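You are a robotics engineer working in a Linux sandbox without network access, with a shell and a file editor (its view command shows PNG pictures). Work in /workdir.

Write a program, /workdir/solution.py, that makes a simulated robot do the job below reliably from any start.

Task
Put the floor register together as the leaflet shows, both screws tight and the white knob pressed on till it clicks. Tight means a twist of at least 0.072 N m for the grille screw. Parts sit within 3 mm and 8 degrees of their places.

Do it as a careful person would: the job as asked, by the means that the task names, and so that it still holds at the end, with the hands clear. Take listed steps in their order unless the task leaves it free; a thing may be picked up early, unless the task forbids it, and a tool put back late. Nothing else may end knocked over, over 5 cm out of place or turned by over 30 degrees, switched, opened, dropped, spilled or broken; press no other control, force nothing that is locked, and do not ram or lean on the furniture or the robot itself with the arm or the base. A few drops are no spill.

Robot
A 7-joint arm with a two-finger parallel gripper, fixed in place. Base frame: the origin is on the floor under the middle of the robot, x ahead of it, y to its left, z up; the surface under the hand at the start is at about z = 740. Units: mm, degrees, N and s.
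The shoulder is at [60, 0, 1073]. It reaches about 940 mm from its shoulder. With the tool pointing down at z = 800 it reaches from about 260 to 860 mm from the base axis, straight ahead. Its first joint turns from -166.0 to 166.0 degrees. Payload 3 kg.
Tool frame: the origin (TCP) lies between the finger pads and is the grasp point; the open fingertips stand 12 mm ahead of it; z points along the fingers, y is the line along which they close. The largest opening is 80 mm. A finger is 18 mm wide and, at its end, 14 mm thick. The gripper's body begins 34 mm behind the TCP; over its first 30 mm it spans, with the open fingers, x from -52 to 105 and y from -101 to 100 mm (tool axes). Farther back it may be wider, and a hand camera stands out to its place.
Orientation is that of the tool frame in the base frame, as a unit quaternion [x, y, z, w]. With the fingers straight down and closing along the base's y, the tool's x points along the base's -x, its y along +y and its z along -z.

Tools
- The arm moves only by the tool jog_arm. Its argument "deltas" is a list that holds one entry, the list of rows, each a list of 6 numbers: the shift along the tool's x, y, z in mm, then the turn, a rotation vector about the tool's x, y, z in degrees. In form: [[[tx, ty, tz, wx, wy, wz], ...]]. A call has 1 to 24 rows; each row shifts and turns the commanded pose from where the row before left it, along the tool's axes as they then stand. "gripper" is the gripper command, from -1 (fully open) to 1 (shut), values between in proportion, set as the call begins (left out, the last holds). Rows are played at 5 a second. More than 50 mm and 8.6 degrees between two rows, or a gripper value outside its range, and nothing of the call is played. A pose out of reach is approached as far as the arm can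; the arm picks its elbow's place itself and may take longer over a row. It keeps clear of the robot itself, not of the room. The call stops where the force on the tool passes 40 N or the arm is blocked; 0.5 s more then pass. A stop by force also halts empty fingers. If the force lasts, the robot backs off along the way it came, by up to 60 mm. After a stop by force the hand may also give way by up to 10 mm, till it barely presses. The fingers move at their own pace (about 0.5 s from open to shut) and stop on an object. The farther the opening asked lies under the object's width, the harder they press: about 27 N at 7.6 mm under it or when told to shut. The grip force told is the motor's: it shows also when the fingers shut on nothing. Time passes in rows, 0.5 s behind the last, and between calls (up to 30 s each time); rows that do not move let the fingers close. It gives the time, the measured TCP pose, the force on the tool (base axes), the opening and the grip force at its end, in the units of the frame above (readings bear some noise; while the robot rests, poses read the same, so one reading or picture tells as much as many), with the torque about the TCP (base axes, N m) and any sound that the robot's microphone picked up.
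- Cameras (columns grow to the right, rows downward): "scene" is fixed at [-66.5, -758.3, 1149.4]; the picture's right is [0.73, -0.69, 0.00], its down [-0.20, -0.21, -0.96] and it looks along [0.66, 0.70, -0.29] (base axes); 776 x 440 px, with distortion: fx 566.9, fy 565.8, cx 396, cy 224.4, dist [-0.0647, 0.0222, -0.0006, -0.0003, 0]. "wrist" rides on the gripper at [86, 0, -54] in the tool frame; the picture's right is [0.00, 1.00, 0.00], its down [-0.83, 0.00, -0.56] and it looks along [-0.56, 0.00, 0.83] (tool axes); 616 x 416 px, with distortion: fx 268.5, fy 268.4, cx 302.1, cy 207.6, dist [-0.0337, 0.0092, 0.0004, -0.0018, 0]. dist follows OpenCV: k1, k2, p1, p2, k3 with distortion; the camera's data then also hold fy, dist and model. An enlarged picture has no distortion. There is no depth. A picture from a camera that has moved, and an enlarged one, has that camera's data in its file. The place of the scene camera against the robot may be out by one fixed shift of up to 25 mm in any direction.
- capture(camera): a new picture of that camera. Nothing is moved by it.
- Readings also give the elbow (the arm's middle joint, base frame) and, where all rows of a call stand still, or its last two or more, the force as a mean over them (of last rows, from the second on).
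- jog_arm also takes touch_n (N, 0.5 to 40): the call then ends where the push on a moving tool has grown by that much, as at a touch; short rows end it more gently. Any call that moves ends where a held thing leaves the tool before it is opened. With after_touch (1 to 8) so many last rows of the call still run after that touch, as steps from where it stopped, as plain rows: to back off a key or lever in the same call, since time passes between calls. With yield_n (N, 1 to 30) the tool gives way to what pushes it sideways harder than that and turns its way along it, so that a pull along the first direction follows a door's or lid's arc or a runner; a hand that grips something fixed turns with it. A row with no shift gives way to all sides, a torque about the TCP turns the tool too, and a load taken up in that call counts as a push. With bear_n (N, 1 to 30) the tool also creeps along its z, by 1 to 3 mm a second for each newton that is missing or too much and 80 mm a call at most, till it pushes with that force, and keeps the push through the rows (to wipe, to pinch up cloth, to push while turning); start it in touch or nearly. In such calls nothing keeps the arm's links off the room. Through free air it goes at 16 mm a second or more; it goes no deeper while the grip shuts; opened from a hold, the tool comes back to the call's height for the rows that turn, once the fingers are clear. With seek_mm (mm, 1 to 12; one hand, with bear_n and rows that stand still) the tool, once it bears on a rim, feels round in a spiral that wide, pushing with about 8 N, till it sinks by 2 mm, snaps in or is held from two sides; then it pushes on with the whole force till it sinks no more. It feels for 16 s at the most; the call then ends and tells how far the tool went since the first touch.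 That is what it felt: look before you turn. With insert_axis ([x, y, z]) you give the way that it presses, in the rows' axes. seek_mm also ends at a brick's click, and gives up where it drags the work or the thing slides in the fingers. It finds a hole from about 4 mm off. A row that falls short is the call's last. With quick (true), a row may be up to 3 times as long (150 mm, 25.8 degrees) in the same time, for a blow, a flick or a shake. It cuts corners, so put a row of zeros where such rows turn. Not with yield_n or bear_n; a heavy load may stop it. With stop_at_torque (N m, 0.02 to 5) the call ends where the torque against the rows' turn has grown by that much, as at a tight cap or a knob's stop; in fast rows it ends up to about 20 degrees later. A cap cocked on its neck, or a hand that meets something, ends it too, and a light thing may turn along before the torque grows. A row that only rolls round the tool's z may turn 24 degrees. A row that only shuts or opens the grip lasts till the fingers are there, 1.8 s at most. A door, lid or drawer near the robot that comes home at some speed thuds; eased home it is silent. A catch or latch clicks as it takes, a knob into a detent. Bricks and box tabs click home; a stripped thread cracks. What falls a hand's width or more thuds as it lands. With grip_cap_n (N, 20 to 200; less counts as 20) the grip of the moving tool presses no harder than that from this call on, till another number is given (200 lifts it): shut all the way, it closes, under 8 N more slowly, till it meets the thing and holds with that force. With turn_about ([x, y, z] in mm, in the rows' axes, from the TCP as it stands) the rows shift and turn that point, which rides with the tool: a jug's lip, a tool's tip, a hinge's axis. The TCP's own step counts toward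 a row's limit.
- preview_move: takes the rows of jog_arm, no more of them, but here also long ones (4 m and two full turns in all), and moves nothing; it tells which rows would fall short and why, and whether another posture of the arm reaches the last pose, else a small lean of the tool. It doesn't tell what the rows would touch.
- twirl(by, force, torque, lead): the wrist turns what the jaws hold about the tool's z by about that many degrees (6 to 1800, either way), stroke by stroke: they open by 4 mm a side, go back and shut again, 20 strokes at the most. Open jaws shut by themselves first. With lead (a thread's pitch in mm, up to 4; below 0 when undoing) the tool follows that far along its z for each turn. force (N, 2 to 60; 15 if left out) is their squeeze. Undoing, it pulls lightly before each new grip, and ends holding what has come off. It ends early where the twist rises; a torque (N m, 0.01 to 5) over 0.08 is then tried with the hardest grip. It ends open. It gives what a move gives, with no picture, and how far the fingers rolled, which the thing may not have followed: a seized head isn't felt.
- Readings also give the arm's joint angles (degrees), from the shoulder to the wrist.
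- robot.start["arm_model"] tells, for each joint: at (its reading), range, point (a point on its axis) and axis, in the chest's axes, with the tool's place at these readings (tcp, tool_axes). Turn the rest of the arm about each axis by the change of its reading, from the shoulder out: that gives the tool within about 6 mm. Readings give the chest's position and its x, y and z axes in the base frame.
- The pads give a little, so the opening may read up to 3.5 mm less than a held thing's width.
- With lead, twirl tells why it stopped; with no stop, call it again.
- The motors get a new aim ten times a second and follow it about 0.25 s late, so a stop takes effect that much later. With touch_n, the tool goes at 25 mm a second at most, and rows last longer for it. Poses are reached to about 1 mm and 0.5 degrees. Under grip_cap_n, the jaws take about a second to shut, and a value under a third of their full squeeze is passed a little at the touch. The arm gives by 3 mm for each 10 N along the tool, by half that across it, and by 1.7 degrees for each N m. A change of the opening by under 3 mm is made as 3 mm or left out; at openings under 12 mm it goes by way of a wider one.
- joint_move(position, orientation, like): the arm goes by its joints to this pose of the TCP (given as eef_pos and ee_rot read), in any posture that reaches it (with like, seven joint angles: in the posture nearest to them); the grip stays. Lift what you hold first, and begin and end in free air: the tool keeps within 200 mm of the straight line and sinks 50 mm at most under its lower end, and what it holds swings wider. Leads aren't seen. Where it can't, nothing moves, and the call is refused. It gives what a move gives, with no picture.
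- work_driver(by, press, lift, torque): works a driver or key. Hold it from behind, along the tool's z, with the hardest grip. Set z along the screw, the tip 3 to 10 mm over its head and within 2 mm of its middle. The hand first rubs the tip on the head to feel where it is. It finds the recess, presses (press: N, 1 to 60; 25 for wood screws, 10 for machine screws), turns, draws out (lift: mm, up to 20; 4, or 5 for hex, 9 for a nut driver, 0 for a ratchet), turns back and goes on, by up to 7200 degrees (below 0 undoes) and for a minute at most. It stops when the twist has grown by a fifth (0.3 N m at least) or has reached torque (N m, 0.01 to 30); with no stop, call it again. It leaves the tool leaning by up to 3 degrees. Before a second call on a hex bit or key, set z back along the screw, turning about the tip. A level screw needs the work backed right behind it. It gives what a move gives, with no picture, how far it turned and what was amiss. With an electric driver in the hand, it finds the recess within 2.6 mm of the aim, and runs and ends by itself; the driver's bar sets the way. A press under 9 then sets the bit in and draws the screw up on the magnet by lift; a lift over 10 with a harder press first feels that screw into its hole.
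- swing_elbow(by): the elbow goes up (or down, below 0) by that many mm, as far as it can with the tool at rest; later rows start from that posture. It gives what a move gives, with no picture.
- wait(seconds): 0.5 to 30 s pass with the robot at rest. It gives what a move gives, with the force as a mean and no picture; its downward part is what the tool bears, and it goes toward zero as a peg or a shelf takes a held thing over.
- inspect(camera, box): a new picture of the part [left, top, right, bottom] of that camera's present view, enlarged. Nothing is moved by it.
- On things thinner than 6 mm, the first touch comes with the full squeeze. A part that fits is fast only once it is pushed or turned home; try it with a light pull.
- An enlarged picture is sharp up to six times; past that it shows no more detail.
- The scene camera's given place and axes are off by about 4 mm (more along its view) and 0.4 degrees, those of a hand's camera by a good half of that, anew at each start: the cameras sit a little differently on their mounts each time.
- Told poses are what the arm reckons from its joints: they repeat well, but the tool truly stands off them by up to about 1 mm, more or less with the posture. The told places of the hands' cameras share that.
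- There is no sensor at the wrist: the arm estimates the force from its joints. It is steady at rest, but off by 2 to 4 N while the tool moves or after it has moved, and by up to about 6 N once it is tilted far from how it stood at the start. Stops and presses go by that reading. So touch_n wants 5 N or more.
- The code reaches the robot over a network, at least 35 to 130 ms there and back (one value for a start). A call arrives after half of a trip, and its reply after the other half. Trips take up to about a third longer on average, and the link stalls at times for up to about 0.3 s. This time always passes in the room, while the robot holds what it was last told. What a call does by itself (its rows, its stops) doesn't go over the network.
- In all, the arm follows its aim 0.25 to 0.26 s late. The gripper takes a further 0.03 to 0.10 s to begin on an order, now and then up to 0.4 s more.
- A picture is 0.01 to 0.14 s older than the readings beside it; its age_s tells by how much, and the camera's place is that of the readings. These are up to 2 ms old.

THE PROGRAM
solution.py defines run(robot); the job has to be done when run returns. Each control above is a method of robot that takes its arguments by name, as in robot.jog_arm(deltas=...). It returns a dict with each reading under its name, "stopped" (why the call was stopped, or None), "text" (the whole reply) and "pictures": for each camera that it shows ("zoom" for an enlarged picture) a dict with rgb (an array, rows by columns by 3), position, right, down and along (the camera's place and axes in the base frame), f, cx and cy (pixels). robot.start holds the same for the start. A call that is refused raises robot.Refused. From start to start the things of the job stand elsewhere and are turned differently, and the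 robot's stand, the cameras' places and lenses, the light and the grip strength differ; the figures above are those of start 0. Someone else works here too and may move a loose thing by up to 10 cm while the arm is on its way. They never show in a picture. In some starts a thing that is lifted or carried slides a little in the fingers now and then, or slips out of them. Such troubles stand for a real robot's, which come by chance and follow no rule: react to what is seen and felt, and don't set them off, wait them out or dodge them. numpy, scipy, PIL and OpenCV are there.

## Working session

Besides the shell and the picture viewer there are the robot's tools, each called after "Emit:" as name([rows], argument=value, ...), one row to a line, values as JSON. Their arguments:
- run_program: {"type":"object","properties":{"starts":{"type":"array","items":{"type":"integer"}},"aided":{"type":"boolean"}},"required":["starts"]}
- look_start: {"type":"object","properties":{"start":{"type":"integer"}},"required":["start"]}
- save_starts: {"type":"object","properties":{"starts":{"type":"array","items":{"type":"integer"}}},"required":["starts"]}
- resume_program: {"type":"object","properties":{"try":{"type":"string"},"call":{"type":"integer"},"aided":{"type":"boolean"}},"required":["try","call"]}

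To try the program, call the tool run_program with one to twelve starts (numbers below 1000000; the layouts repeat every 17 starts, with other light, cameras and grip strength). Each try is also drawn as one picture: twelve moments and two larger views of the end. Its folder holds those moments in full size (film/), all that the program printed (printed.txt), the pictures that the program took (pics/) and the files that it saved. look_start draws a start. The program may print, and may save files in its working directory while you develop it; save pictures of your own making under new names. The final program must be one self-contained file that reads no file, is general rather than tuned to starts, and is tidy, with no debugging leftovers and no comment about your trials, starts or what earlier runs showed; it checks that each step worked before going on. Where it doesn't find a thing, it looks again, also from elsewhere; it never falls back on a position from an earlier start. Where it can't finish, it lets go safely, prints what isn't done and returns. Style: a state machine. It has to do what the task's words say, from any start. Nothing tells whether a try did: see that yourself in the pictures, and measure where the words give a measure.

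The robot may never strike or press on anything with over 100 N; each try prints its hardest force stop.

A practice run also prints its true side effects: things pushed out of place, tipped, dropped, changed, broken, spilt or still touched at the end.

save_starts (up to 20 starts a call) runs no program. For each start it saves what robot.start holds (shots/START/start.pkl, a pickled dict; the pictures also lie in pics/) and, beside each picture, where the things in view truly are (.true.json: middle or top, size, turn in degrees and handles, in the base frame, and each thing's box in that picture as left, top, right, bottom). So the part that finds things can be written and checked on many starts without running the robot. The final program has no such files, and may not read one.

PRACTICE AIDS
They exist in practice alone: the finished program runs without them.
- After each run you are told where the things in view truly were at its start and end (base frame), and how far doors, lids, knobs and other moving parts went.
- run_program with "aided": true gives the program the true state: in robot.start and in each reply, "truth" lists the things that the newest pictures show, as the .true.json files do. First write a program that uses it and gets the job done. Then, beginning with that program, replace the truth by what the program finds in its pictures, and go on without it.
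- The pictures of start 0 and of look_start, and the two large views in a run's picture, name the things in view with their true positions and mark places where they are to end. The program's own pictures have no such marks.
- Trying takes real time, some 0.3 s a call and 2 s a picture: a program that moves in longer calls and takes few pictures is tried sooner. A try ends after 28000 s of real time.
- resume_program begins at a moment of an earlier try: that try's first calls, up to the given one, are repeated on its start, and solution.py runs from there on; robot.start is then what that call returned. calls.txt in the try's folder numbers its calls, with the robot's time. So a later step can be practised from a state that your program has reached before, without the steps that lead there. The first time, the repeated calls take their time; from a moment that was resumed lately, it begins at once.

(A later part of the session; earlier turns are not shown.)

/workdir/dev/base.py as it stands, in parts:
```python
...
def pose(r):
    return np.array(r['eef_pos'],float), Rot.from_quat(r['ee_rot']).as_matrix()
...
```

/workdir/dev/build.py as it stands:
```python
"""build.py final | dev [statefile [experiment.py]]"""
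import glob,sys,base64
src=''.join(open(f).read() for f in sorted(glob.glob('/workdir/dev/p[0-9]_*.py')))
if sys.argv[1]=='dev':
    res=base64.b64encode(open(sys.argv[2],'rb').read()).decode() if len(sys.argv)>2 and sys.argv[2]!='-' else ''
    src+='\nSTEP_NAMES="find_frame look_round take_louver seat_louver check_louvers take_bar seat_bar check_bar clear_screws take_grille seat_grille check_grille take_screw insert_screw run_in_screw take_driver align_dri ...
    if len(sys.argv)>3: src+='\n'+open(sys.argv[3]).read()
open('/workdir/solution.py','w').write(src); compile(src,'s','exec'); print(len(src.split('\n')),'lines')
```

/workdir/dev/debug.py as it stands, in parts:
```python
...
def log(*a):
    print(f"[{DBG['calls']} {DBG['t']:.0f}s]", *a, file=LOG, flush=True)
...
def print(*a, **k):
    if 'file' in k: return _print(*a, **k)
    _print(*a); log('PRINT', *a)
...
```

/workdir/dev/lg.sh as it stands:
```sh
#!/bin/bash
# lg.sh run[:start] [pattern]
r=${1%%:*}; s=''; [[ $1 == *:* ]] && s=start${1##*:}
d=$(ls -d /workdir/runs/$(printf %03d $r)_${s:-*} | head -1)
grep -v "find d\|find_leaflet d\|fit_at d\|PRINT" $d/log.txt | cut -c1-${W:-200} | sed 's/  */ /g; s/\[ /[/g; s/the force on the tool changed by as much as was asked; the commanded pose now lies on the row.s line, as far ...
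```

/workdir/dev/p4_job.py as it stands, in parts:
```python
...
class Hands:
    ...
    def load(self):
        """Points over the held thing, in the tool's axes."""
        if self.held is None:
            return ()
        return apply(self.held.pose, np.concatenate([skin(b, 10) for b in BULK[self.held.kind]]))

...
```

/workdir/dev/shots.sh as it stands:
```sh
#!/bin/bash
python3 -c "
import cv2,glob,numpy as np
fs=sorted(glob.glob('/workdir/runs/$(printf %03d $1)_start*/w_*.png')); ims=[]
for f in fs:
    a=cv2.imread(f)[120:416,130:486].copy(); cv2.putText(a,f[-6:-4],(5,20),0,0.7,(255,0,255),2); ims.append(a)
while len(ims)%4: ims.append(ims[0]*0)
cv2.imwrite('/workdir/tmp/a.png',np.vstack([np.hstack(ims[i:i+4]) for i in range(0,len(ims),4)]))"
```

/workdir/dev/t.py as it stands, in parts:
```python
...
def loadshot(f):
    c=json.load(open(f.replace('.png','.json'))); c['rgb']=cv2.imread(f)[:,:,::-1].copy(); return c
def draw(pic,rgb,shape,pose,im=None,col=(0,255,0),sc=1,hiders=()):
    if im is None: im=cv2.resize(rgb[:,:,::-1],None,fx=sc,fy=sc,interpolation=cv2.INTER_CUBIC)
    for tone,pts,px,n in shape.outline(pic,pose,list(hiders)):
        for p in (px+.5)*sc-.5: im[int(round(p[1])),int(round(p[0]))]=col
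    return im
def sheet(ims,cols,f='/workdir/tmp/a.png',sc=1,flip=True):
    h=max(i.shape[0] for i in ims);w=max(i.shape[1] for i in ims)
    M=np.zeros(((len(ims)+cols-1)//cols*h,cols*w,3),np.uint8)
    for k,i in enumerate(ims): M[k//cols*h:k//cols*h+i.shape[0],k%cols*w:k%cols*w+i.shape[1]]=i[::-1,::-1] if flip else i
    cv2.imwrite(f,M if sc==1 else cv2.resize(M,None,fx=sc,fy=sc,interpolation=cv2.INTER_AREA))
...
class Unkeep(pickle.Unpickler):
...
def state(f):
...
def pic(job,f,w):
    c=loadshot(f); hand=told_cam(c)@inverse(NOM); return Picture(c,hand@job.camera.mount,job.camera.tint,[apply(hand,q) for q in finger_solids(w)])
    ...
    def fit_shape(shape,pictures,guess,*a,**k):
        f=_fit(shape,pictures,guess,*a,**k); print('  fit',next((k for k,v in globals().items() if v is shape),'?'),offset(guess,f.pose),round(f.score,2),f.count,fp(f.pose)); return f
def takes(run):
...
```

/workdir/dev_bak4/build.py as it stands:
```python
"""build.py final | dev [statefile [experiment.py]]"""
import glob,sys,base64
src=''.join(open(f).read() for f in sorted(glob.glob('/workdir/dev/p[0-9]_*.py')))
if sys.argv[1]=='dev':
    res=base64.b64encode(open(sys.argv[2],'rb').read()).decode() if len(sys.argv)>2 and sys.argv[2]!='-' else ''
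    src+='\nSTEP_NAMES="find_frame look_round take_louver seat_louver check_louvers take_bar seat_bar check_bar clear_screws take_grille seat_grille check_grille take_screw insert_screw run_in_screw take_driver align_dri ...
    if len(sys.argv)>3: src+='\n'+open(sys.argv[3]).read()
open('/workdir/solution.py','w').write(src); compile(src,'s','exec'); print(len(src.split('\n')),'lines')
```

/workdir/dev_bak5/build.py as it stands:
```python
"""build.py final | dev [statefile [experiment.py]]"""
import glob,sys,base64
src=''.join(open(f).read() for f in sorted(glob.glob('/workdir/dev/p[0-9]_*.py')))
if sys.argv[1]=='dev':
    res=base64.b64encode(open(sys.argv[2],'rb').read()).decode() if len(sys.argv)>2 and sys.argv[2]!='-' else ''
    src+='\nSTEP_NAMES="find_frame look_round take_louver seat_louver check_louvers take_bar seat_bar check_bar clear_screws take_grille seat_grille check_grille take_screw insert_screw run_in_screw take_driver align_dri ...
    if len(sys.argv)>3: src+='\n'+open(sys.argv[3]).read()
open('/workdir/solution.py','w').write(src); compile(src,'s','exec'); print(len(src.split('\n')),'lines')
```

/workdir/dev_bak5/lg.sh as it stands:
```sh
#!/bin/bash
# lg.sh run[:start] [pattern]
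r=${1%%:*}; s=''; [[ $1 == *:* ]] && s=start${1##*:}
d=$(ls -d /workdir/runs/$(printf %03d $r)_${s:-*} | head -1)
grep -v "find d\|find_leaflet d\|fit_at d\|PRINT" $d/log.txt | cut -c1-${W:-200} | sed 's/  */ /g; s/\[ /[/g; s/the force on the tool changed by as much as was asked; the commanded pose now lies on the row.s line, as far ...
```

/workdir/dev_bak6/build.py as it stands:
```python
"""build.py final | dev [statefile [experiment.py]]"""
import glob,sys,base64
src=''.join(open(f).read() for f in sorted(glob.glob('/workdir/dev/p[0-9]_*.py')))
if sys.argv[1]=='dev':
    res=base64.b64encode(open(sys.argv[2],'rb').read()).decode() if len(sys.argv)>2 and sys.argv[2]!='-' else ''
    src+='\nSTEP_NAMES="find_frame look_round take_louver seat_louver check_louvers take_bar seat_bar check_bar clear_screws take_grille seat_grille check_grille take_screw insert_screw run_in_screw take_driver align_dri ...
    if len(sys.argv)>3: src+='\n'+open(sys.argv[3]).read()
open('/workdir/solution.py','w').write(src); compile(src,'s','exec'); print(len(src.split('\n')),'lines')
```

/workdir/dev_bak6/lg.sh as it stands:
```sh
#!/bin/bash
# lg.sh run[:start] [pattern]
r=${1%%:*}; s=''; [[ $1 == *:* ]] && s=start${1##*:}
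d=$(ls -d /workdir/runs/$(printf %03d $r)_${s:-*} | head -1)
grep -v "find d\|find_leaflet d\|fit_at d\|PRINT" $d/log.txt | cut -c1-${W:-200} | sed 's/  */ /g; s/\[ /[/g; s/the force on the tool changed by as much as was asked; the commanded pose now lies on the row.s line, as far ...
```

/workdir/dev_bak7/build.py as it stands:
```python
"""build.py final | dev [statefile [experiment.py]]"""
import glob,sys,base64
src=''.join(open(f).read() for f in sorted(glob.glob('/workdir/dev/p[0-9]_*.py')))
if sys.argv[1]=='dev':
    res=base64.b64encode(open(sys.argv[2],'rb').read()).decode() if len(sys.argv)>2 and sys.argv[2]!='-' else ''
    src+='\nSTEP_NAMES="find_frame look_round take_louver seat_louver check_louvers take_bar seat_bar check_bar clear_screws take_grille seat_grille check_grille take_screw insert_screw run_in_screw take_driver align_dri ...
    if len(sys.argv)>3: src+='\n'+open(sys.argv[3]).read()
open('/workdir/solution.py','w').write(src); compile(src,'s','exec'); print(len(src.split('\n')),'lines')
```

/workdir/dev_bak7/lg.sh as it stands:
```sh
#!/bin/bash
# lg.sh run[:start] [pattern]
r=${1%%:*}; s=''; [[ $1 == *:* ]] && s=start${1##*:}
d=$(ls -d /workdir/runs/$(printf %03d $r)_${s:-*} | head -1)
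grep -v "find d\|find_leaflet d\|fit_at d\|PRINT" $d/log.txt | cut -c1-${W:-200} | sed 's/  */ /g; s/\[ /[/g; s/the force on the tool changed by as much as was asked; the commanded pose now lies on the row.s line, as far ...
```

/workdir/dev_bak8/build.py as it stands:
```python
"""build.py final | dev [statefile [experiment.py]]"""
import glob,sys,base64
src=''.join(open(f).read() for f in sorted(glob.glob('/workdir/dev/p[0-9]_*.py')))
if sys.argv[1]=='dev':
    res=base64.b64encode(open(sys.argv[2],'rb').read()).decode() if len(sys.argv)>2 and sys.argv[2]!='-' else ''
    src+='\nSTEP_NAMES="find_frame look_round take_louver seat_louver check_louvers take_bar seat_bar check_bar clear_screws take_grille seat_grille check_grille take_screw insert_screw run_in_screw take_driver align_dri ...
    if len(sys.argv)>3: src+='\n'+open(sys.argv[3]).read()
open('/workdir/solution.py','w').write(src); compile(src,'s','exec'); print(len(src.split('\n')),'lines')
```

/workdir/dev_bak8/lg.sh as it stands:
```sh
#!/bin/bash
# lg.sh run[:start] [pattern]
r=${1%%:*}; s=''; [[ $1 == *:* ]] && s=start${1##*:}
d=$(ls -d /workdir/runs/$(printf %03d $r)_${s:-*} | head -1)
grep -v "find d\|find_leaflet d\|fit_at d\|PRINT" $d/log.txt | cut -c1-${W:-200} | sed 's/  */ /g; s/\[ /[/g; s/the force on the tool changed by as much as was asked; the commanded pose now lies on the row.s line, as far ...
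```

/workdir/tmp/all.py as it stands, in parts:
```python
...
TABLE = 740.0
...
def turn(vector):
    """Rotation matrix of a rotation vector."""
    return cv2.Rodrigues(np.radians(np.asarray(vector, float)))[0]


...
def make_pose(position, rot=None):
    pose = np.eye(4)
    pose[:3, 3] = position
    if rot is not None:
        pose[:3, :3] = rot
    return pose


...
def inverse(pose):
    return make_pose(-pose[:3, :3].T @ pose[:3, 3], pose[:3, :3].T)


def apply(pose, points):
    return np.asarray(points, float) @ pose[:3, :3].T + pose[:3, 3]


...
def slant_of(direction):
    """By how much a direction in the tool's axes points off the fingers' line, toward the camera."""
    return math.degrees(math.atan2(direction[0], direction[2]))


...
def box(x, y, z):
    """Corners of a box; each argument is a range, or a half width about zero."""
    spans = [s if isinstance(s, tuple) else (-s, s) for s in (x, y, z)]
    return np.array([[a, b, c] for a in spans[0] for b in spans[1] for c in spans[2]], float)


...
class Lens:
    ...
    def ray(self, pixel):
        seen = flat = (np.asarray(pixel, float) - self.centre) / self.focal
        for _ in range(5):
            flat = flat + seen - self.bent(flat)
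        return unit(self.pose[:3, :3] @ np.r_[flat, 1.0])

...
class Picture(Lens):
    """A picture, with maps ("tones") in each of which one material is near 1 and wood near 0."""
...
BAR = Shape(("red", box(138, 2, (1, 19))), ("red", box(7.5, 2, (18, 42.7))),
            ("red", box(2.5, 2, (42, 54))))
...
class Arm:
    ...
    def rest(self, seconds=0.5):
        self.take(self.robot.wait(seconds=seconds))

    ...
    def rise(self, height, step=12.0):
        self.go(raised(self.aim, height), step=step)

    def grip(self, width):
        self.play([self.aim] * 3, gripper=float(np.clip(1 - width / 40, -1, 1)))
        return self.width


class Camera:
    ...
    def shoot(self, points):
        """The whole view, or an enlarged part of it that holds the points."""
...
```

Emit:
resume_program(try="054_start197", call=269)

```text
start 197: the program ran to its end; ended at 537 s after 36 calls; force stops 0; side effects: none; picture: runs/057_start197/film.png
truly, at the start (base frame, mm): louver middle [402.0, 328.0, 750.0], turned -83.0 degrees; louver middle [481.0, 446.0, 750.0], turned -88.0 degrees; louver middle [524.0, 583.0, 750.0], turned -133.0 degrees; louver middle [352.0, 441.0, 750.0], turned 143.0 degrees; louver middle [511.0, 342.0, 750.0], turned 25.0 degrees; louver middle [362.0, 583.0, 750.0], turned 64.0 degrees; louver middle [643.0, 354.0, 750.0], turned -156.0 degrees; tie bar middle [566.0, -289.0, 772.0], turned -81.0 degrees; floor grille middle [397.0, 87.0, 745.0], turned -90.0 degrees; grille screw middle [642.0, -244.0, 743.0], turned -99.0 degrees; grille screw middle [658.0, -354.0, 743.0], turned -17.0 degrees; slide knob middle [754.0, -251.0, 749.0], turned -102.0 degrees; leaflet middle [753.0, 15.0, 873.0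], turned -89.0 degrees; register frame middle [545.0, 100.0, 768.0], turned -90.0 degrees; screw block middle [490.0, -190.0, 749.0], turned -90.0 degrees; slotted block middle [566.0, -289.0, 749.0], turned -81.0 degrees
truly, at the end (base frame, mm): louver middle [546.0, 142.0, 762.0], turned -90.0 degrees; louver middle [545.0, 226.0, 762.0], turned -90.0 degrees; louver middle [545.0, 184.0, 762.0], turned -90.0 degrees; louver middle [545.0, 57.0, 762.0], turned -90.0 degrees; louver middle [545.0, 16.0, 762.0], turned -90.0 degrees; louver middle [545.0, 99.0, 762.0], turned -90.0 degrees; tie bar middle [645.0, 346.0, 742.0], turned 180.0 degrees; floor grille middle [397.0, 87.0, 745.0], turned -90.0 degrees; grille screw middle [642.0, -244.0, 743.0], turned -99.0 degrees; grille screw middle [658.0, -354.0, 743.0], turned -17.0 degrees; slide knob middle [754.0, -251.0, 749.0], turned -102.0 degrees; register frame middle [545.0, 100.0, 768.0], turned -90.0 degrees; leaflet middle [753.0, 15.0, 873.0], turned -89.0 degrees
calls 305 pics 11 sim 537s real 70s cpu 2s
```

```bash
cd /workdir && dev/shots.sh 57; W=130 dev/lg.sh 57 "" | tail -32
```

```text
[274 496s] feel [-0. -0. -16.5] True h 13.3 aim [0. 0. 0.] F [0.2, -0.6, -1.0]
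[275 498s] grip 0 -> 15.1 37.0
[276 500s] [[0. 0.24 0.97 -32.58]
 [-1. 0. 0. -0. ]
 [-0. -0.97 0.24 3.67]
 [0. 0. 0. 1. ]]
[277 500s] SHOT a0 w 15.1 F [0.7, -1.2, -4.6] T [-0.12, 0.1, -0.25] [-187.27 -78.58 38.3 ]
[277 500s] STEP swing_bar
[281 509s] settle 3 miss [0.28 -0.22 0.1 0.23 0.23 -0.2 ] aim [0.46 -0.86 0.9 ] j [4. 26. 6. 125. -5. 29. 14.]
[282 509s] SHOT a1 w 15.1 F [1.9, 0.4, -4.1] T [-0.13, 0.32, -0.16] [-0.22 65.78 79.1 ]
[283 510s] feel [-0. -0. -6.] False h 73.0 aim [0.16 -0.96 0.8 ] F [2.7, 0.3, -3.4]
[284 510s] SHOT b0 w 15.1 F [2.7, 0.3, -3.4] T [-0.04, 0.32, -0.05] [-0.32 65.48 73. ]
[285 512s] feel [-0. -0. -6.] False h 70.9 aim [0.86 -1.18 4.7 ] F [0.7, -0.3, 4.7]
[286 512s] SHOT b1 w 15.5 F [0.7, -0.3, 4.7] T [-0.2, 0.34, 0.1] [-0.52 66.18 70.9 ]
[287 513s] feel [-0. -0. -6.] False h 66.4 aim [1.69 -1. 6.19] F [2.2, 0.6, 7.2]
[288 513s] SHOT b2 w 15.5 F [2.2, 0.6, 7.2] T [-0.15, 0.51, 0.09] [-0.32 66.98 66.4 ]
[289 514s] feel [-0. -0. -6.] False h 64.9 aim [2.52 -1.11 10.68] F [-0.4, -0.8, 16.4]
[290 514s] SHOT b3 w 15.5 F [-0.4, -0.8, 16.4] T [-0.09, 0.64, 0.11] [-0.42 67.78 64.9 ]
[291 515s] feel [-0. -0. -6.] False h 64.6 aim [3.82 -1.24 16.38] F [-0.6, -3.5, 25.6]
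[292 515s] SHOT b4 w 15.5 F [-0.6, -3.5, 25.6] T [0.11, 0.73, 0.13] [-0.53 69.08 64.6 ]
[294 518s] SHOT c0 w 15.7 F [1.4, 1.0, -2.4] T [-0.22, 0.19, -0.42] [-0.12 65.28 94.2 ]
[294 518s] [[-0. -0.74 0.67 -25.13]
 [-1. 0. 0. -0. ]
 [-0. -0.67 -0.74 29.79]
 [0. 0. 0. 1. ]]
[294 518s] STEP lay_stray
[297 529s] feel [-0. -0. -17.] False h 47.6 aim [0.12 0.74 0.97] F [-0.6, 0.9, -0.8]
[298 531s] jog_arm {'touch_n': 6} -> stopped in row 9: the force on the tool changed by as much as was asked; the commanded po
[298 531s] feel [-0. -0. -16.] True h 39.9 aim [0. 0. 0.] F [1.3, -1.5, 0.3]
[299 531s] SHOT c1 w 15.7 F [1.3, -1.5, 0.3] T [0.06, 0.15, -0.14] [-222.31 101.44 39.9 ]
[302 534s] grip 27.7 -> 27.5 0.0
[305 537s] SHOT d0 w 27.5 F [2.2, 0.1, 0.3] T [-0.05, 0.1, -0.37] [-221.81 100.14 89.8 ]
```

View /workdir/tmp/a.png

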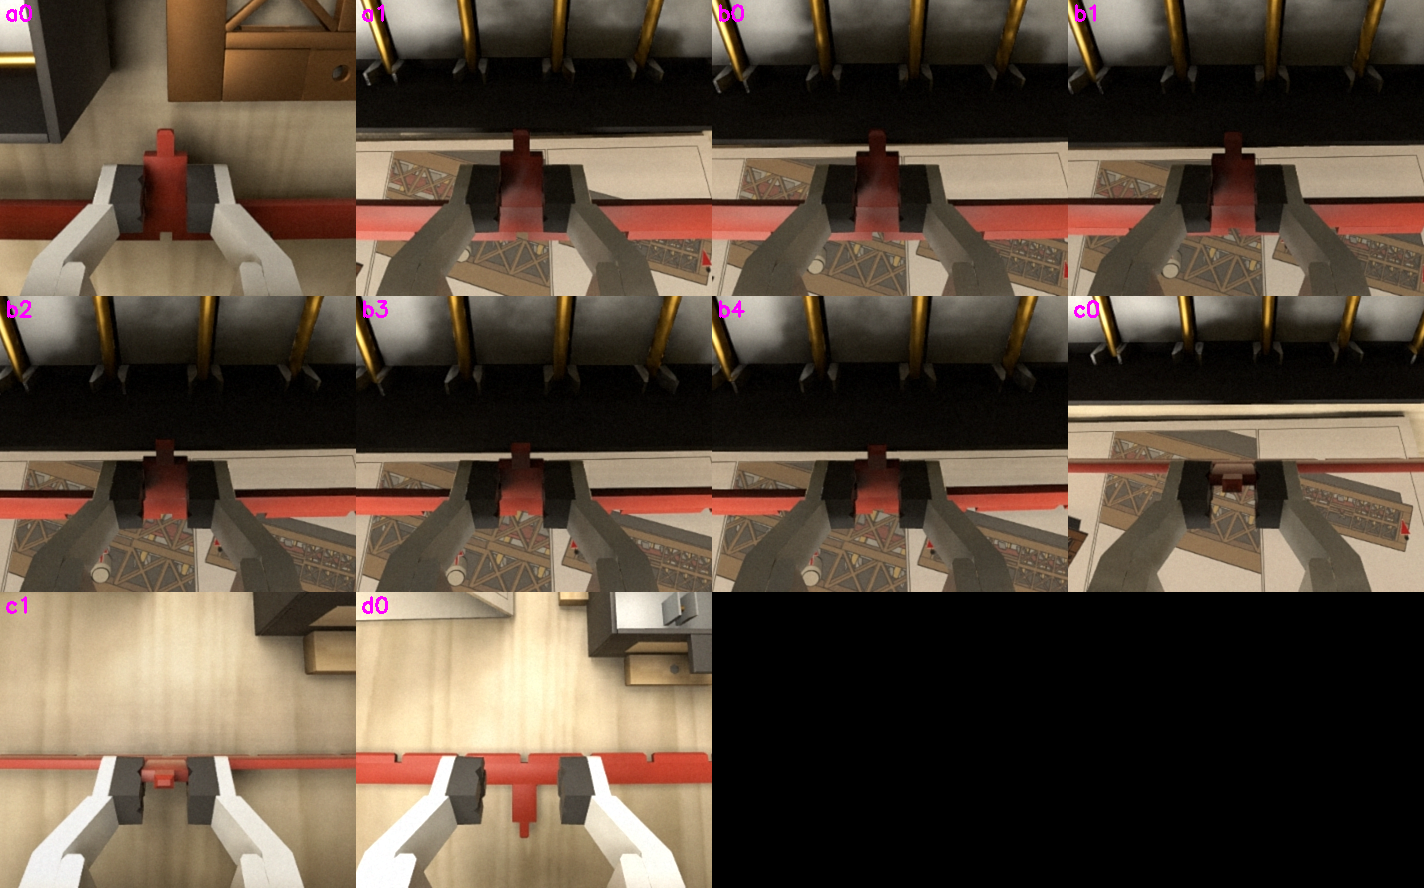

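```bash
cd /workdir && cat dev/t.py | head -50; ls runs/057_start197/pics | tail -5; grep -n "def fit_shape" -A42 dev/p1_vision.py
```

```text
"""offline harness"""
import pickle,glob,json,os,sys,time
import numpy as np
np.set_printoptions(precision=2,suppress=True,linewidth=170)
open('/workdir/tmp/all.py','w').write(''.join(open(_f).read() for _f in sorted(glob.glob('/workdir/dev/p[0-9]_*.py')))); exec(compile(open('/workdir/tmp/all.py').read(),'/workdir/tmp/all.py','exec'))
def told_cam(c): return make_pose(c['position'],Rotation.from_matrix(np.stack([c['right'],c['down'],c['along']],1)).as_matrix())
def data(s):
    d=pickle.load(open(f'/workdir/runs/019_start{s}/data.pkl','rb'))
    for l in d['log']:
        l['shot']=dict(l['cam'],rgb=cv2.imdecode(l['jpg'],1)); l['hand']=make_pose(l['eef'],Rotation.from_quat(l['rot']).as_matrix())
    return d
def loadshot(f):
    c=json.load(open(f.replace('.png','.json'))); c['rgb']=cv2.imread(f)[:,:,::-1].copy(); return c
def draw(pic,rgb,shape,pose,im=None,col=(0,255,0),sc=1,hiders=()):
    if im is None: im=cv2.resize(rgb[:,:,::-1],None,fx=sc,fy=sc,interpolation=cv2.INTER_CUBIC)
    for tone,pts,px,n in shape.outline(pic,pose,list(hiders)):
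        for p in (px+.5)*sc-.5: im[int(round(p[1])),int(round(p[0]))]=col
    return im
def sheet(ims,cols,f='/workdir/tmp/a.png',sc=1,flip=True):
    h=max(i.shape[0] for i in ims);w=max(i.shape[1] for i in ims)
    M=np.zeros(((len(ims)+cols-1)//cols*h,cols*w,3),np.uint8)
    for k,i in enumerate(ims): M[k//cols*h:k//cols*h+i.shape[0],k%cols*w:k%cols*w+i.shape[1]]=i[::-1,::-1] if flip else i
    cv2.imwrite(f,M if sc==1 else cv2.resize(M,None,fx=sc,fy=sc,interpolation=cv2.INTER_AREA))
def fp(p): return np.r_[p[:3,3],yaw_of(p)]
def calibrate(shot,mount,width):
    tips=Shape(*[('dark',apply(inverse(mount),t)) for t in fingertips(width)],sharp=lambda p:(lambda q:(abs(q[:,1])<width/2+8)&(q[:,2]>-6))(apply(mount,p)))
    p=Picture(shot,np.eye(4)); f=fit_shape(tips,[p],np.eye(4),(3,3,4,0,0,.3),3,slack=.25)
    return mount@inverse(f.pose),f,p,tips
def prep(s):
    d=data(s); L=d['log']; M0=inverse(L[0]['hand'])@told_cam(L[0]['cam'])
    l=[l for l in L if l['tag']=='tile'][0]; M,f,_,_=calibrate(l['shot'],M0,l['width'])
    F=[t for t in d['truth'] if t['name']=='register frame'][0]; F0=flat_pose(*F['centre'][:2],F['yaw'])
    for l in L: l['pic']=Picture(l['shot'],l['hand']@M,hiders=[apply(l['hand'],c) for c in finger_solids(l['width'])])
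    p=L[1]['pic']; g=apply(F0,np.stack(np.meshgrid(np.arange(-450,450,10.),np.arange(-250,100,10.),[0]),-1).reshape(-1,3)); px=p.project(g); px=px[p.shows(px)]
    tint=[float(np.median(sample(h,px))) for h in p.hues()]
    for l in L: l['pic'].tint=tint
    d['F']=F0; d['M']=M; d['tag']=lambda t:[l for l in L if l['tag']==t]; d['T']=lambda n:[t for t in d['truth'] if t['name']==n]
    return d
NOM=make_pose([86,0,-54],np.array([[0,1,0],[-.8273,0,-.5618],[-.5618,0,.8273]]).T)
class Unkeep(pickle.Unpickler):
    def persistent_load(s, p): return vars(s).setdefault('things', {}).setdefault(p[0], Thing(p[1], np.array(p[2])))
def state(f):
    S=Unkeep(open(f,'rb')).load()
    if S['bench'] is None: return None
    job=Job.__new__(Job); vars(job).update(mishaps=[],fitted={},heads={},stray=None,chance=np.random.default_rng(0)); vars(job).update(S['st']); job.bench=Bench(S['bench'][0])
    if S.get('new'): job.bench.things=S['bench'][1]
    else:
        vars(job).pop('empty_slots',None); job.bench.things=[Thing(*t) for t in S['bench'][1]]; job.held=S['held'] and Thing(*S['held'])
    job.arm=Arm.__new__(Arm); job.arm.aim=job.arm.pose=S['aim']; job.arm.shoulder=S['shoulder']; job.arm.width=30; job.arm.caution=1.0
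    job.camera=Camera.__new__(Camera); vars(job.camera).update(S['cam']); return job
345_wrist.png
347_zoom.json
347_zoom.png
352_wrist.json
352_wrist.png
219:def fit_shape(shape, pictures, guess, spread, reach, hiders=(), slack=0.4):
220-    """Moves a shape until its outline lies on the pictures' edges.
221-
222-    spread tells how far each of the six coordinates may be off the guess (0: not at all), reach
223-    how far the edges are sought. The score is the share of the outline that meets an edge.
224-    """
225-    spread = np.array(spread, float)
226-    free = np.flatnonzero(spread)
227-    step = np.zeros(6)
228-    met = np.zeros(0)
229-    for share in (1, 1, 0.6, 0.4, 0.25, 0.15, 0, 0):
230-        pose = nudged(guess, step)
231-        probes = [nudged(guess, step + 0.01 * np.eye(6)[k]) for k in free]
232-        rows = []
233-        for picture in pictures:
234-            scale = picture.pixels_per_mm(apply(pose, shape.middle))
235-            close = max(1.0, slack * scale)
236-            near = max(2 * close, share * reach * scale)
237-            for tone, points, pixels, normals in shape.outline(picture, pose, list(hiders)):
238-                gaps, falls = find_edges(picture.tone(tone), pixels, normals, near,
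239-                                         max(near / 6, min(close, 2.0)))
240-                slopes = [((picture.project(apply(probe, points)) - pixels) * normals).sum(1) * 100
241-                          for probe in probes]
242-                rows.append(np.column_stack([gaps / close, falls, np.full(len(gaps), near / close)]
243-                                            + [slope / close for slope in slopes]))
244-        if not rows:
245-            return Fit(guess, 0.0, 0)
246-        rows = np.concatenate(rows)
247-        gaps, falls, near, slopes = rows[:, 0], rows[:, 1], rows[:, 2], rows[:, 3:]
248-        trust = np.clip(falls / 0.3 - 0.2, 0, 1) * 200 / max(len(gaps), 50)
249-        change = np.zeros(len(free))
250-        for width in (0.6, 0.4, 0.25, 0.25):
251-            weights = trust / (1 + ((gaps - slopes @ change) / (near * width)) ** 2) ** 2
252-            stiff = spread[free] ** -2
253-            change = np.linalg.solve((slopes.T * weights) @ slopes + np.diag(stiff),
254-                                     slopes.T @ (weights * gaps) - stiff * step[free])
255-        step[free] += change
256-        met = (np.abs(gaps - slopes @ change) < 1) & (falls > 0.12)
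257-    return Fit(nudged(guess, step), float(met.mean()), len(met))
258-
259-
260-def best_fit(fits):
261-    return max(fits, key=lambda fit: fit.score, default=Fit(None, 0.0, 0))
```

```bash
cd /workdir && sed -n 50,90p dev/t.py | grep -n "def " ; cat > tmp/t1.py <<'EOF'
exec(open('/workdir/dev/t.py').read())
d='/workdir/runs/057_start197'
T=pickle.load(open(d+'/takes.pkl','rb')); t=T[-1]
shot=loadshot(d+'/pics/347_zoom.png'); pic=Picture(shot,t['pose'],t['tint'],t['hiders'])
job=state(d+'/state294.pkl'); hold=job.held.pose; hand=t['hand']
pivot=np.array([-7,0,10.5]); ims=[]
for a in range(-24,33,8):
    g=hand@make_pose(pivot,turn([0,a,0]))@make_pose(-pivot)@hold
    f=fit_shape(BAR,[pic],g,(1,3,3,6,0.5,0.5),3)
    h=inverse(hand)@f.pose
    print(a,round(f.score,2),f.count,round(slant_of(-h[:3,2]),1),apply(h,[0,0,24]),f.pose[2,3]-TABLE,f.pose[2,1]*57.3)
    ims.append(draw(pic,shot['rgb'],BAR,f.pose))
sheet(ims,3,flip=False,sc=0.8)
EOF
python3 tmp/t1.py
```

```text
2:def pic(job,f,w):
4:def show(job): print([(t.kind,*apply(inverse(job.bench.pose),t.place)[:2].round().astype(int).tolist(),round(wrap(yaw_of(t.pose)-yaw_of(job.bench.pose)))) for t in job.bench.things[2:]])
6:def verbose():
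8:    def fit_shape(shape,pictures,guess,*a,**k):
10:def takes(run):
19:def truth(start):
25:def tone_im(p,name): return np.dstack([np.clip(p.tone(name)*160+60,0,255).astype(np.uint8)]*3)
26:def measure(make,x0,cases,spread=FLAT,reach=3,rounds=4,slack=.4,prior=2.0,hiders=()):
-24 0.31 89 -69.0 [-9.85  0.12 10.32] 4.300449991899086 25.771675621484555
-16 0.17 86 -56.1 [-8.98 -0.09 11.82] 1.9117068621173985 13.72251441762414
-8 0.28 118 -54.0 [-9.89 -0.22 13.86] -0.40333978032310824 11.663828740079515
0 0.27 118 -43.3 [-6.4  -0.09 15.1 ] 0.5259913712444586 0.9762808218687188
8 0.23 138 -34.2 [-8.66 -0.02 12.44] 1.2125196286095843 -8.067294193100457
16 0.22 148 -26.0 [-10.57  -0.01  10.11] 2.375090942465704 -16.10188005044275
24 0.76 124 -51.5 [-0.83  0.01 14.52] 5.003102791602487 9.154041087415006
32 0.17 230 -8.6 [-8.26  2.31 15.19] 3.24066853439831 -31.797944443871593
```

View /workdir/tmp/a.png

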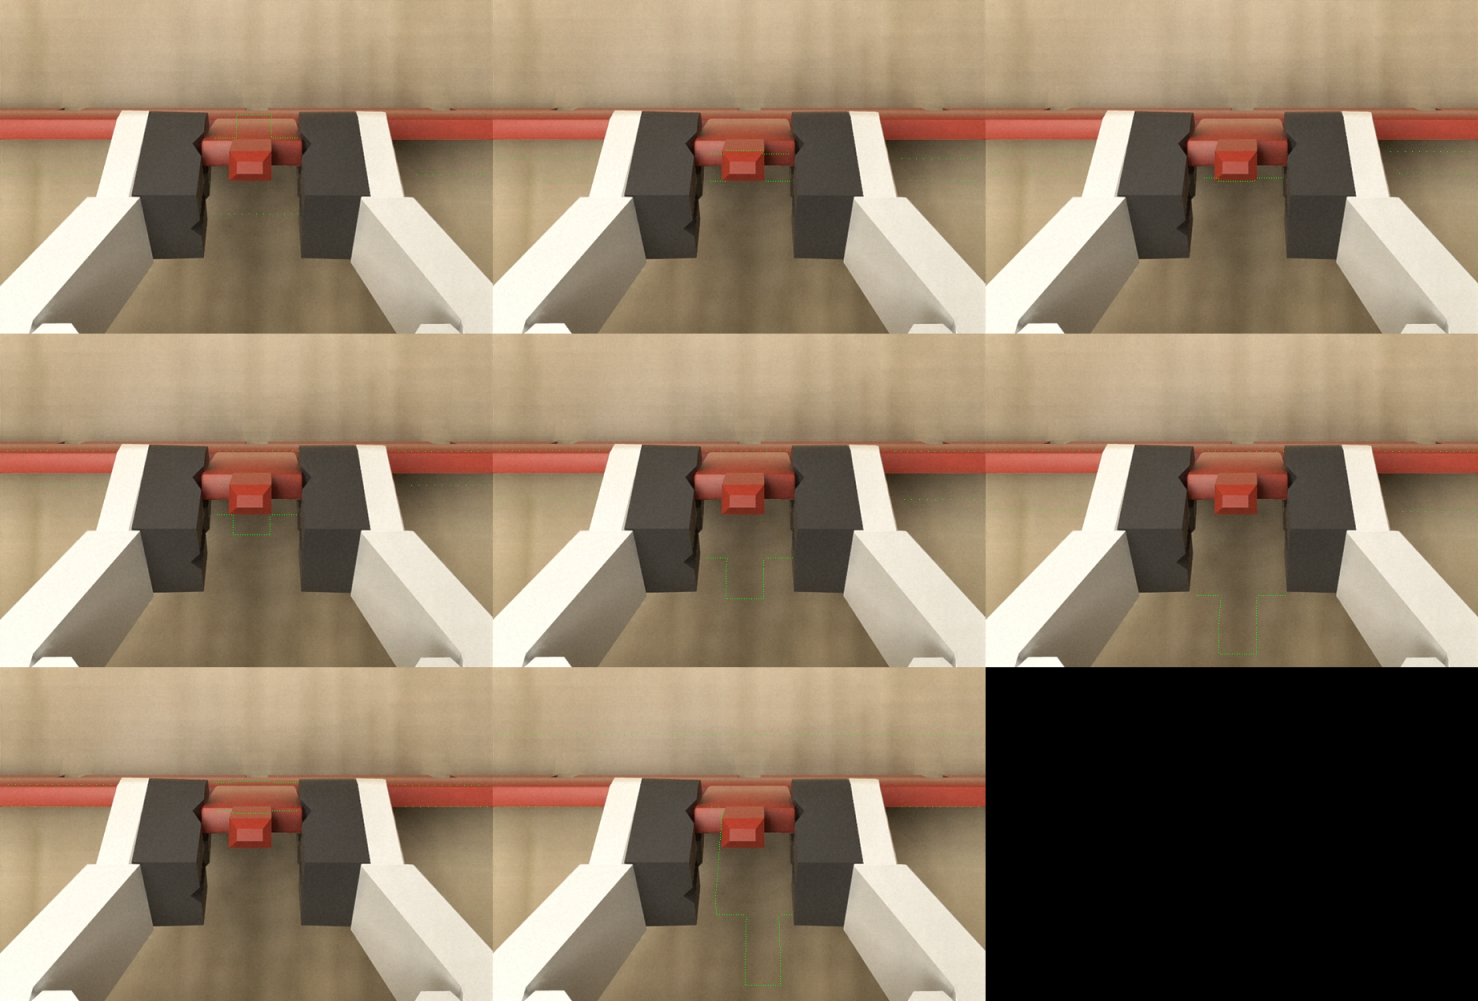

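```bash
cd /workdir && grep "SEARCH tie bar" runs/0[45]*/log.txt | python3 -c "
import sys,re
for l in sys.stdin:
    m=re.findall(r'array\(\[([^\]]*)\]',l)
    if len(m)>=3:
        p,x,z=[[float(v) for v in s.split(',')] for s in m[:3]]
        if z[2]>0.9: print(l[5:18],l.split('[')[1].split()[0],p,z)
"; cat > tmp/t1.py <<'EOF'
exec(open('/workdir/dev/t.py').read())
d='/workdir/runs/057_start197'
T=pickle.load(open(d+'/takes.pkl','rb')); t=T[-1]
shot=loadshot(d+'/pics/347_zoom.png'); pic=Picture(shot,t['pose'],t['tint'],t['hiders']); hand=t['hand']
print(shot['f'],hand[:3,2], np.degrees(np.arccos(-hand[2,2])))
for r in (135,162,191,207): print(r, slant_of(pic.ray(np.array([312.,r]))@hand[:3,:3]))
print(t['mount'][:3,3])
EOF
python3 tmp/t1.py; ls runs/057_start197/film/
```

```text
046_start150/ 223 [351.46, 113.08, 6.88] [-0.0, -0.01, 1.0]
048_start165/ 252 [328.19, 29.37, 7.65] [-0.0, -0.09, 1.0]
048_start165/ 278 [329.07, 29.16, 7.65] [-0.0, -0.09, 1.0]
048_start165/ 304 [327.71, 29.08, 7.65] [-0.0, -0.09, 1.0]
048_start165/ 330 [328.09, 29.38, 6.59] [-0.0, -0.08, 1.0]
048_start165/ 356 [327.82, 29.38, 6.39] [-0.0, -0.09, 1.0]
048_start165/ 382 [328.41, 29.21, 7.33] [-0.0, -0.09, 1.0]
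048_start165/ 408 [326.95, 29.32, 6.29] [-0.0, -0.08, 1.0]
048_start165/ 434 [327.48, 29.01, 7.23] [-0.0, -0.08, 1.0]
048_start165/ 460 [327.85, 29.08, 6.97] [-0.0, -0.08, 1.0]
048_start172/ 294 [363.65, 26.03, 5.87] [-0.01, -0.14, 0.99]
048_start172/ 320 [364.12, 26.05, 5.55] [-0.01, -0.13, 0.99]
048_start172/ 346 [363.47, 26.11, 5.12] [-0.01, -0.13, 0.99]
048_start172/ 372 [363.44, 26.15, 4.85] [-0.01, -0.13, 0.99]
048_start172/ 398 [363.41, 26.11, 5.92] [-0.01, -0.14, 0.99]
048_start172/ 426 [362.91, 26.07, 5.44] [-0.01, -0.14, 0.99]
048_start172/ 452 [361.68, 26.49, 5.26] [-0.01, -0.15, 0.99]
052_start186/ 276 [1.62, 5.69, 22.09] [0.01, -0.32, 0.95]
052_start186/ 305 [1.4, 5.63, 22.22] [0.0, -0.33, 0.94]
052_start186/ 332 [0.68, 5.61, 21.51] [0.0, -0.32, 0.95]
052_start186/ 362 [1.31, 5.38, 22.34] [0.0, -0.32, 0.95]
052_start186/ 391 [-0.12, 5.81, 21.12] [0.0, -0.33, 0.95]
052_start186/ 420 [1.49, 5.32, 23.05] [0.0, -0.32, 0.95]
052_start186/ 448 [-1.95, 5.73, 20.61] [-0.0, -0.32, 0.95]
052_start186/ 479 [-0.79, 5.84, 21.03] [0.0, -0.33, 0.95]
052_start186/ 507 [-0.73, 5.75, 21.16] [0.0, -0.31, 0.95]
052_start187/ 241 [242.53, 84.53, -0.77] [0.01, -0.0, 1.0]
052_start189/ 277 [80.51, 8.48, 42.24] [-0.2, -0.06, 0.98]
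052_start189/ 312 [-221.02, 98.67, 1.4] [0.02, -0.0, 1.0]
052_start193/ 263 [24.1, 1.95, 40.85] [-0.12, -0.05, 0.99]
052_start194/ 303 [325.85, 54.37, 5.65] [-0.0, -0.35, 0.94]
052_start194/ 331 [325.97, 49.89, 1.68] [-0.0, -0.03, 1.0]
052_start195/ 226 [190.13, 22.22, 38.66] [0.28, -0.06, 0.96]
052_start195/ 259 [328.49, -124.82, -0.3] [-0.0, 0.01, 1.0]
052_start196/ 227 [344.18, 133.72, 5.74] [0.01, -0.02, 1.0]
053_start199/ 261 [250.94, 22.95, 36.9] [0.23, -0.0, 0.97]
053_start201/ 337 [281.28, 70.85, 17.31] [-0.03, -0.3, 0.95]
053_start203/ 277 [300.6, 32.21, 19.44] [0.01, -0.01, 1.0]
053_start207/ 331 [124.11, 58.28, 53.01] [-0.19, 0.36, 0.91]
053_start208/ 233 [74.32, 15.37, 42.57] [-0.18, 0.03, 0.98]
711.9 [-0.   -0.67 -0.74] 42.27854221030426
135 -49.962483132367886
162 -51.95599550698199
191 -54.04886349139591
207 -55.18081081644848
[ 84.53   2.35 -52.6 ]
00_483s.png
01_483s.png
02_509s.png
03_509s.png
04_509s.png
05_509s.png
06_537s.png
07_537s.png
08_537s.png
09_537s.png
10_537s.png
11_537s.png
```

```bash
cd /workdir && cat > dev/x2.py <<'EOF'
def experiment(job):
    arm = job.arm; arm.aim = arm.pose; target = apply(arm.pose, [-5, 0, 15])
    def shots(name):
        arm.rest(); r, n = job.camera.shoot(target + box(25, 25, 25)); cv2.imwrite(f'w_{name}.png', r['pictures'][n]['rgb'][..., ::-1])
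        log('SHOT', name, 'w', job.arm.width, 'F', job.arm.reply['ft_force'], arm.height)
    shots('a0'); arm.grip(18.7); shots('a1'); arm.grip(27); shots('a2')
    for i in range(3): arm.rise(5, step=5); shots(f'b{i}')
EOF
python3 dev/build.py dev runs/057_start197/state294.pkl dev/x2.py; sed -n 296,303p runs/057_start197/calls.txt
```

```text
2823 lines
296 527.2 s jog_arm
297 529.0 s jog_arm
298 531.3 s jog_arm
299 531.3 s capture
300 532.4 s wait
301 532.5 s inspect
302 533.8 s jog_arm
303 535.4 s jog_arm
```

Emit:
resume_program(try="057_start197", call=298)

```text
start 197: the program ran to its end; ended at 544 s after 17 calls; force stops 0; side effects: none; picture: runs/058_start197/film.png
truly, at the start (base frame, mm): louver middle [402.0, 328.0, 750.0], turned -83.0 degrees; louver middle [481.0, 446.0, 750.0], turned -88.0 degrees; louver middle [524.0, 583.0, 750.0], turned -133.0 degrees; louver middle [352.0, 441.0, 750.0], turned 143.0 degrees; louver middle [511.0, 342.0, 750.0], turned 25.0 degrees; louver middle [362.0, 583.0, 750.0], turned 64.0 degrees; louver middle [643.0, 354.0, 750.0], turned -156.0 degrees; tie bar middle [566.0, -289.0, 772.0], turned -81.0 degrees; floor grille middle [397.0, 87.0, 745.0], turned -90.0 degrees; grille screw middle [642.0, -244.0, 743.0], turned -99.0 degrees; grille screw middle [658.0, -354.0, 743.0], turned -17.0 degrees; slide knob middle [754.0, -251.0, 749.0], turned -102.0 degrees; leaflet middle [753.0, 15.0, 873.0], turned -89.0 degrees; register frame middle [545.0, 100.0, 768.0], turned -90.0 degrees; screw block middle [490.0, -190.0, 749.0], turned -90.0 degrees; slotted block middle [566.0, -289.0, 749.0], turned -81.0 degrees
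truly, at the end (base frame, mm): louver middle [546.0, 142.0, 762.0], turned -90.0 degrees; louver middle [545.0, 226.0, 762.0], turned -90.0 degrees; louver middle [545.0, 184.0, 762.0], turned -90.0 degrees; louver middle [545.0, 57.0, 762.0], turned -90.0 degrees; louver middle [545.0, 16.0, 762.0], turned -90.0 degrees; louver middle [545.0, 99.0, 762.0], turned -90.0 degrees; tie bar middle [645.0, 288.0, 742.0], turned 180.0 degrees; floor grille middle [397.0, 87.0, 745.0], turned -90.0 degrees; grille screw middle [642.0, -244.0, 743.0], turned -99.0 degrees; grille screw middle [658.0, -354.0, 743.0], turned -17.0 degrees; slide knob middle [754.0, -251.0, 749.0], turned -102.0 degrees; register frame middle [545.0, 100.0, 768.0], turned -90.0 degrees; leaflet middle [753.0, 15.0, 873.0], turned -89.0 degrees
calls 311 pics 6 sim 544s real 12s cpu 1s
```

```bash
cd /workdir && sed -i 's/\[120:416,130:486\]/[${R:-120:416,130:486}]/' dev/shots.sh; R=0:416,130:486 dev/shots.sh 58; W=130 dev/lg.sh 58 "" | tail -32
```

```text
[296 532s] SHOT a0 w 15.7 F [1.8, -1.6, 0.5] 39.89999999999998
[297 534s] grip 18.7 -> 18.5 0.1
[299 535s] SHOT a1 w 18.5 F [1.5, -0.9, 0.5] 39.89999999999998
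[300 536s] grip 27 -> 26.6 0.1
[302 537s] SHOT a2 w 26.6 F [1.7, -1.1, 0.4] 39.799999999999955
[305 539s] SHOT b0 w 26.6 F [-0.8, 0.2, -0.9] 44.200000000000045
[308 542s] SHOT b1 w 26.6 F [-0.1, -0.8, -0.9] 49.700000000000045
[311 544s] SHOT b2 w 26.6 F [0.6, -0.3, -0.3] 54.89999999999998
```

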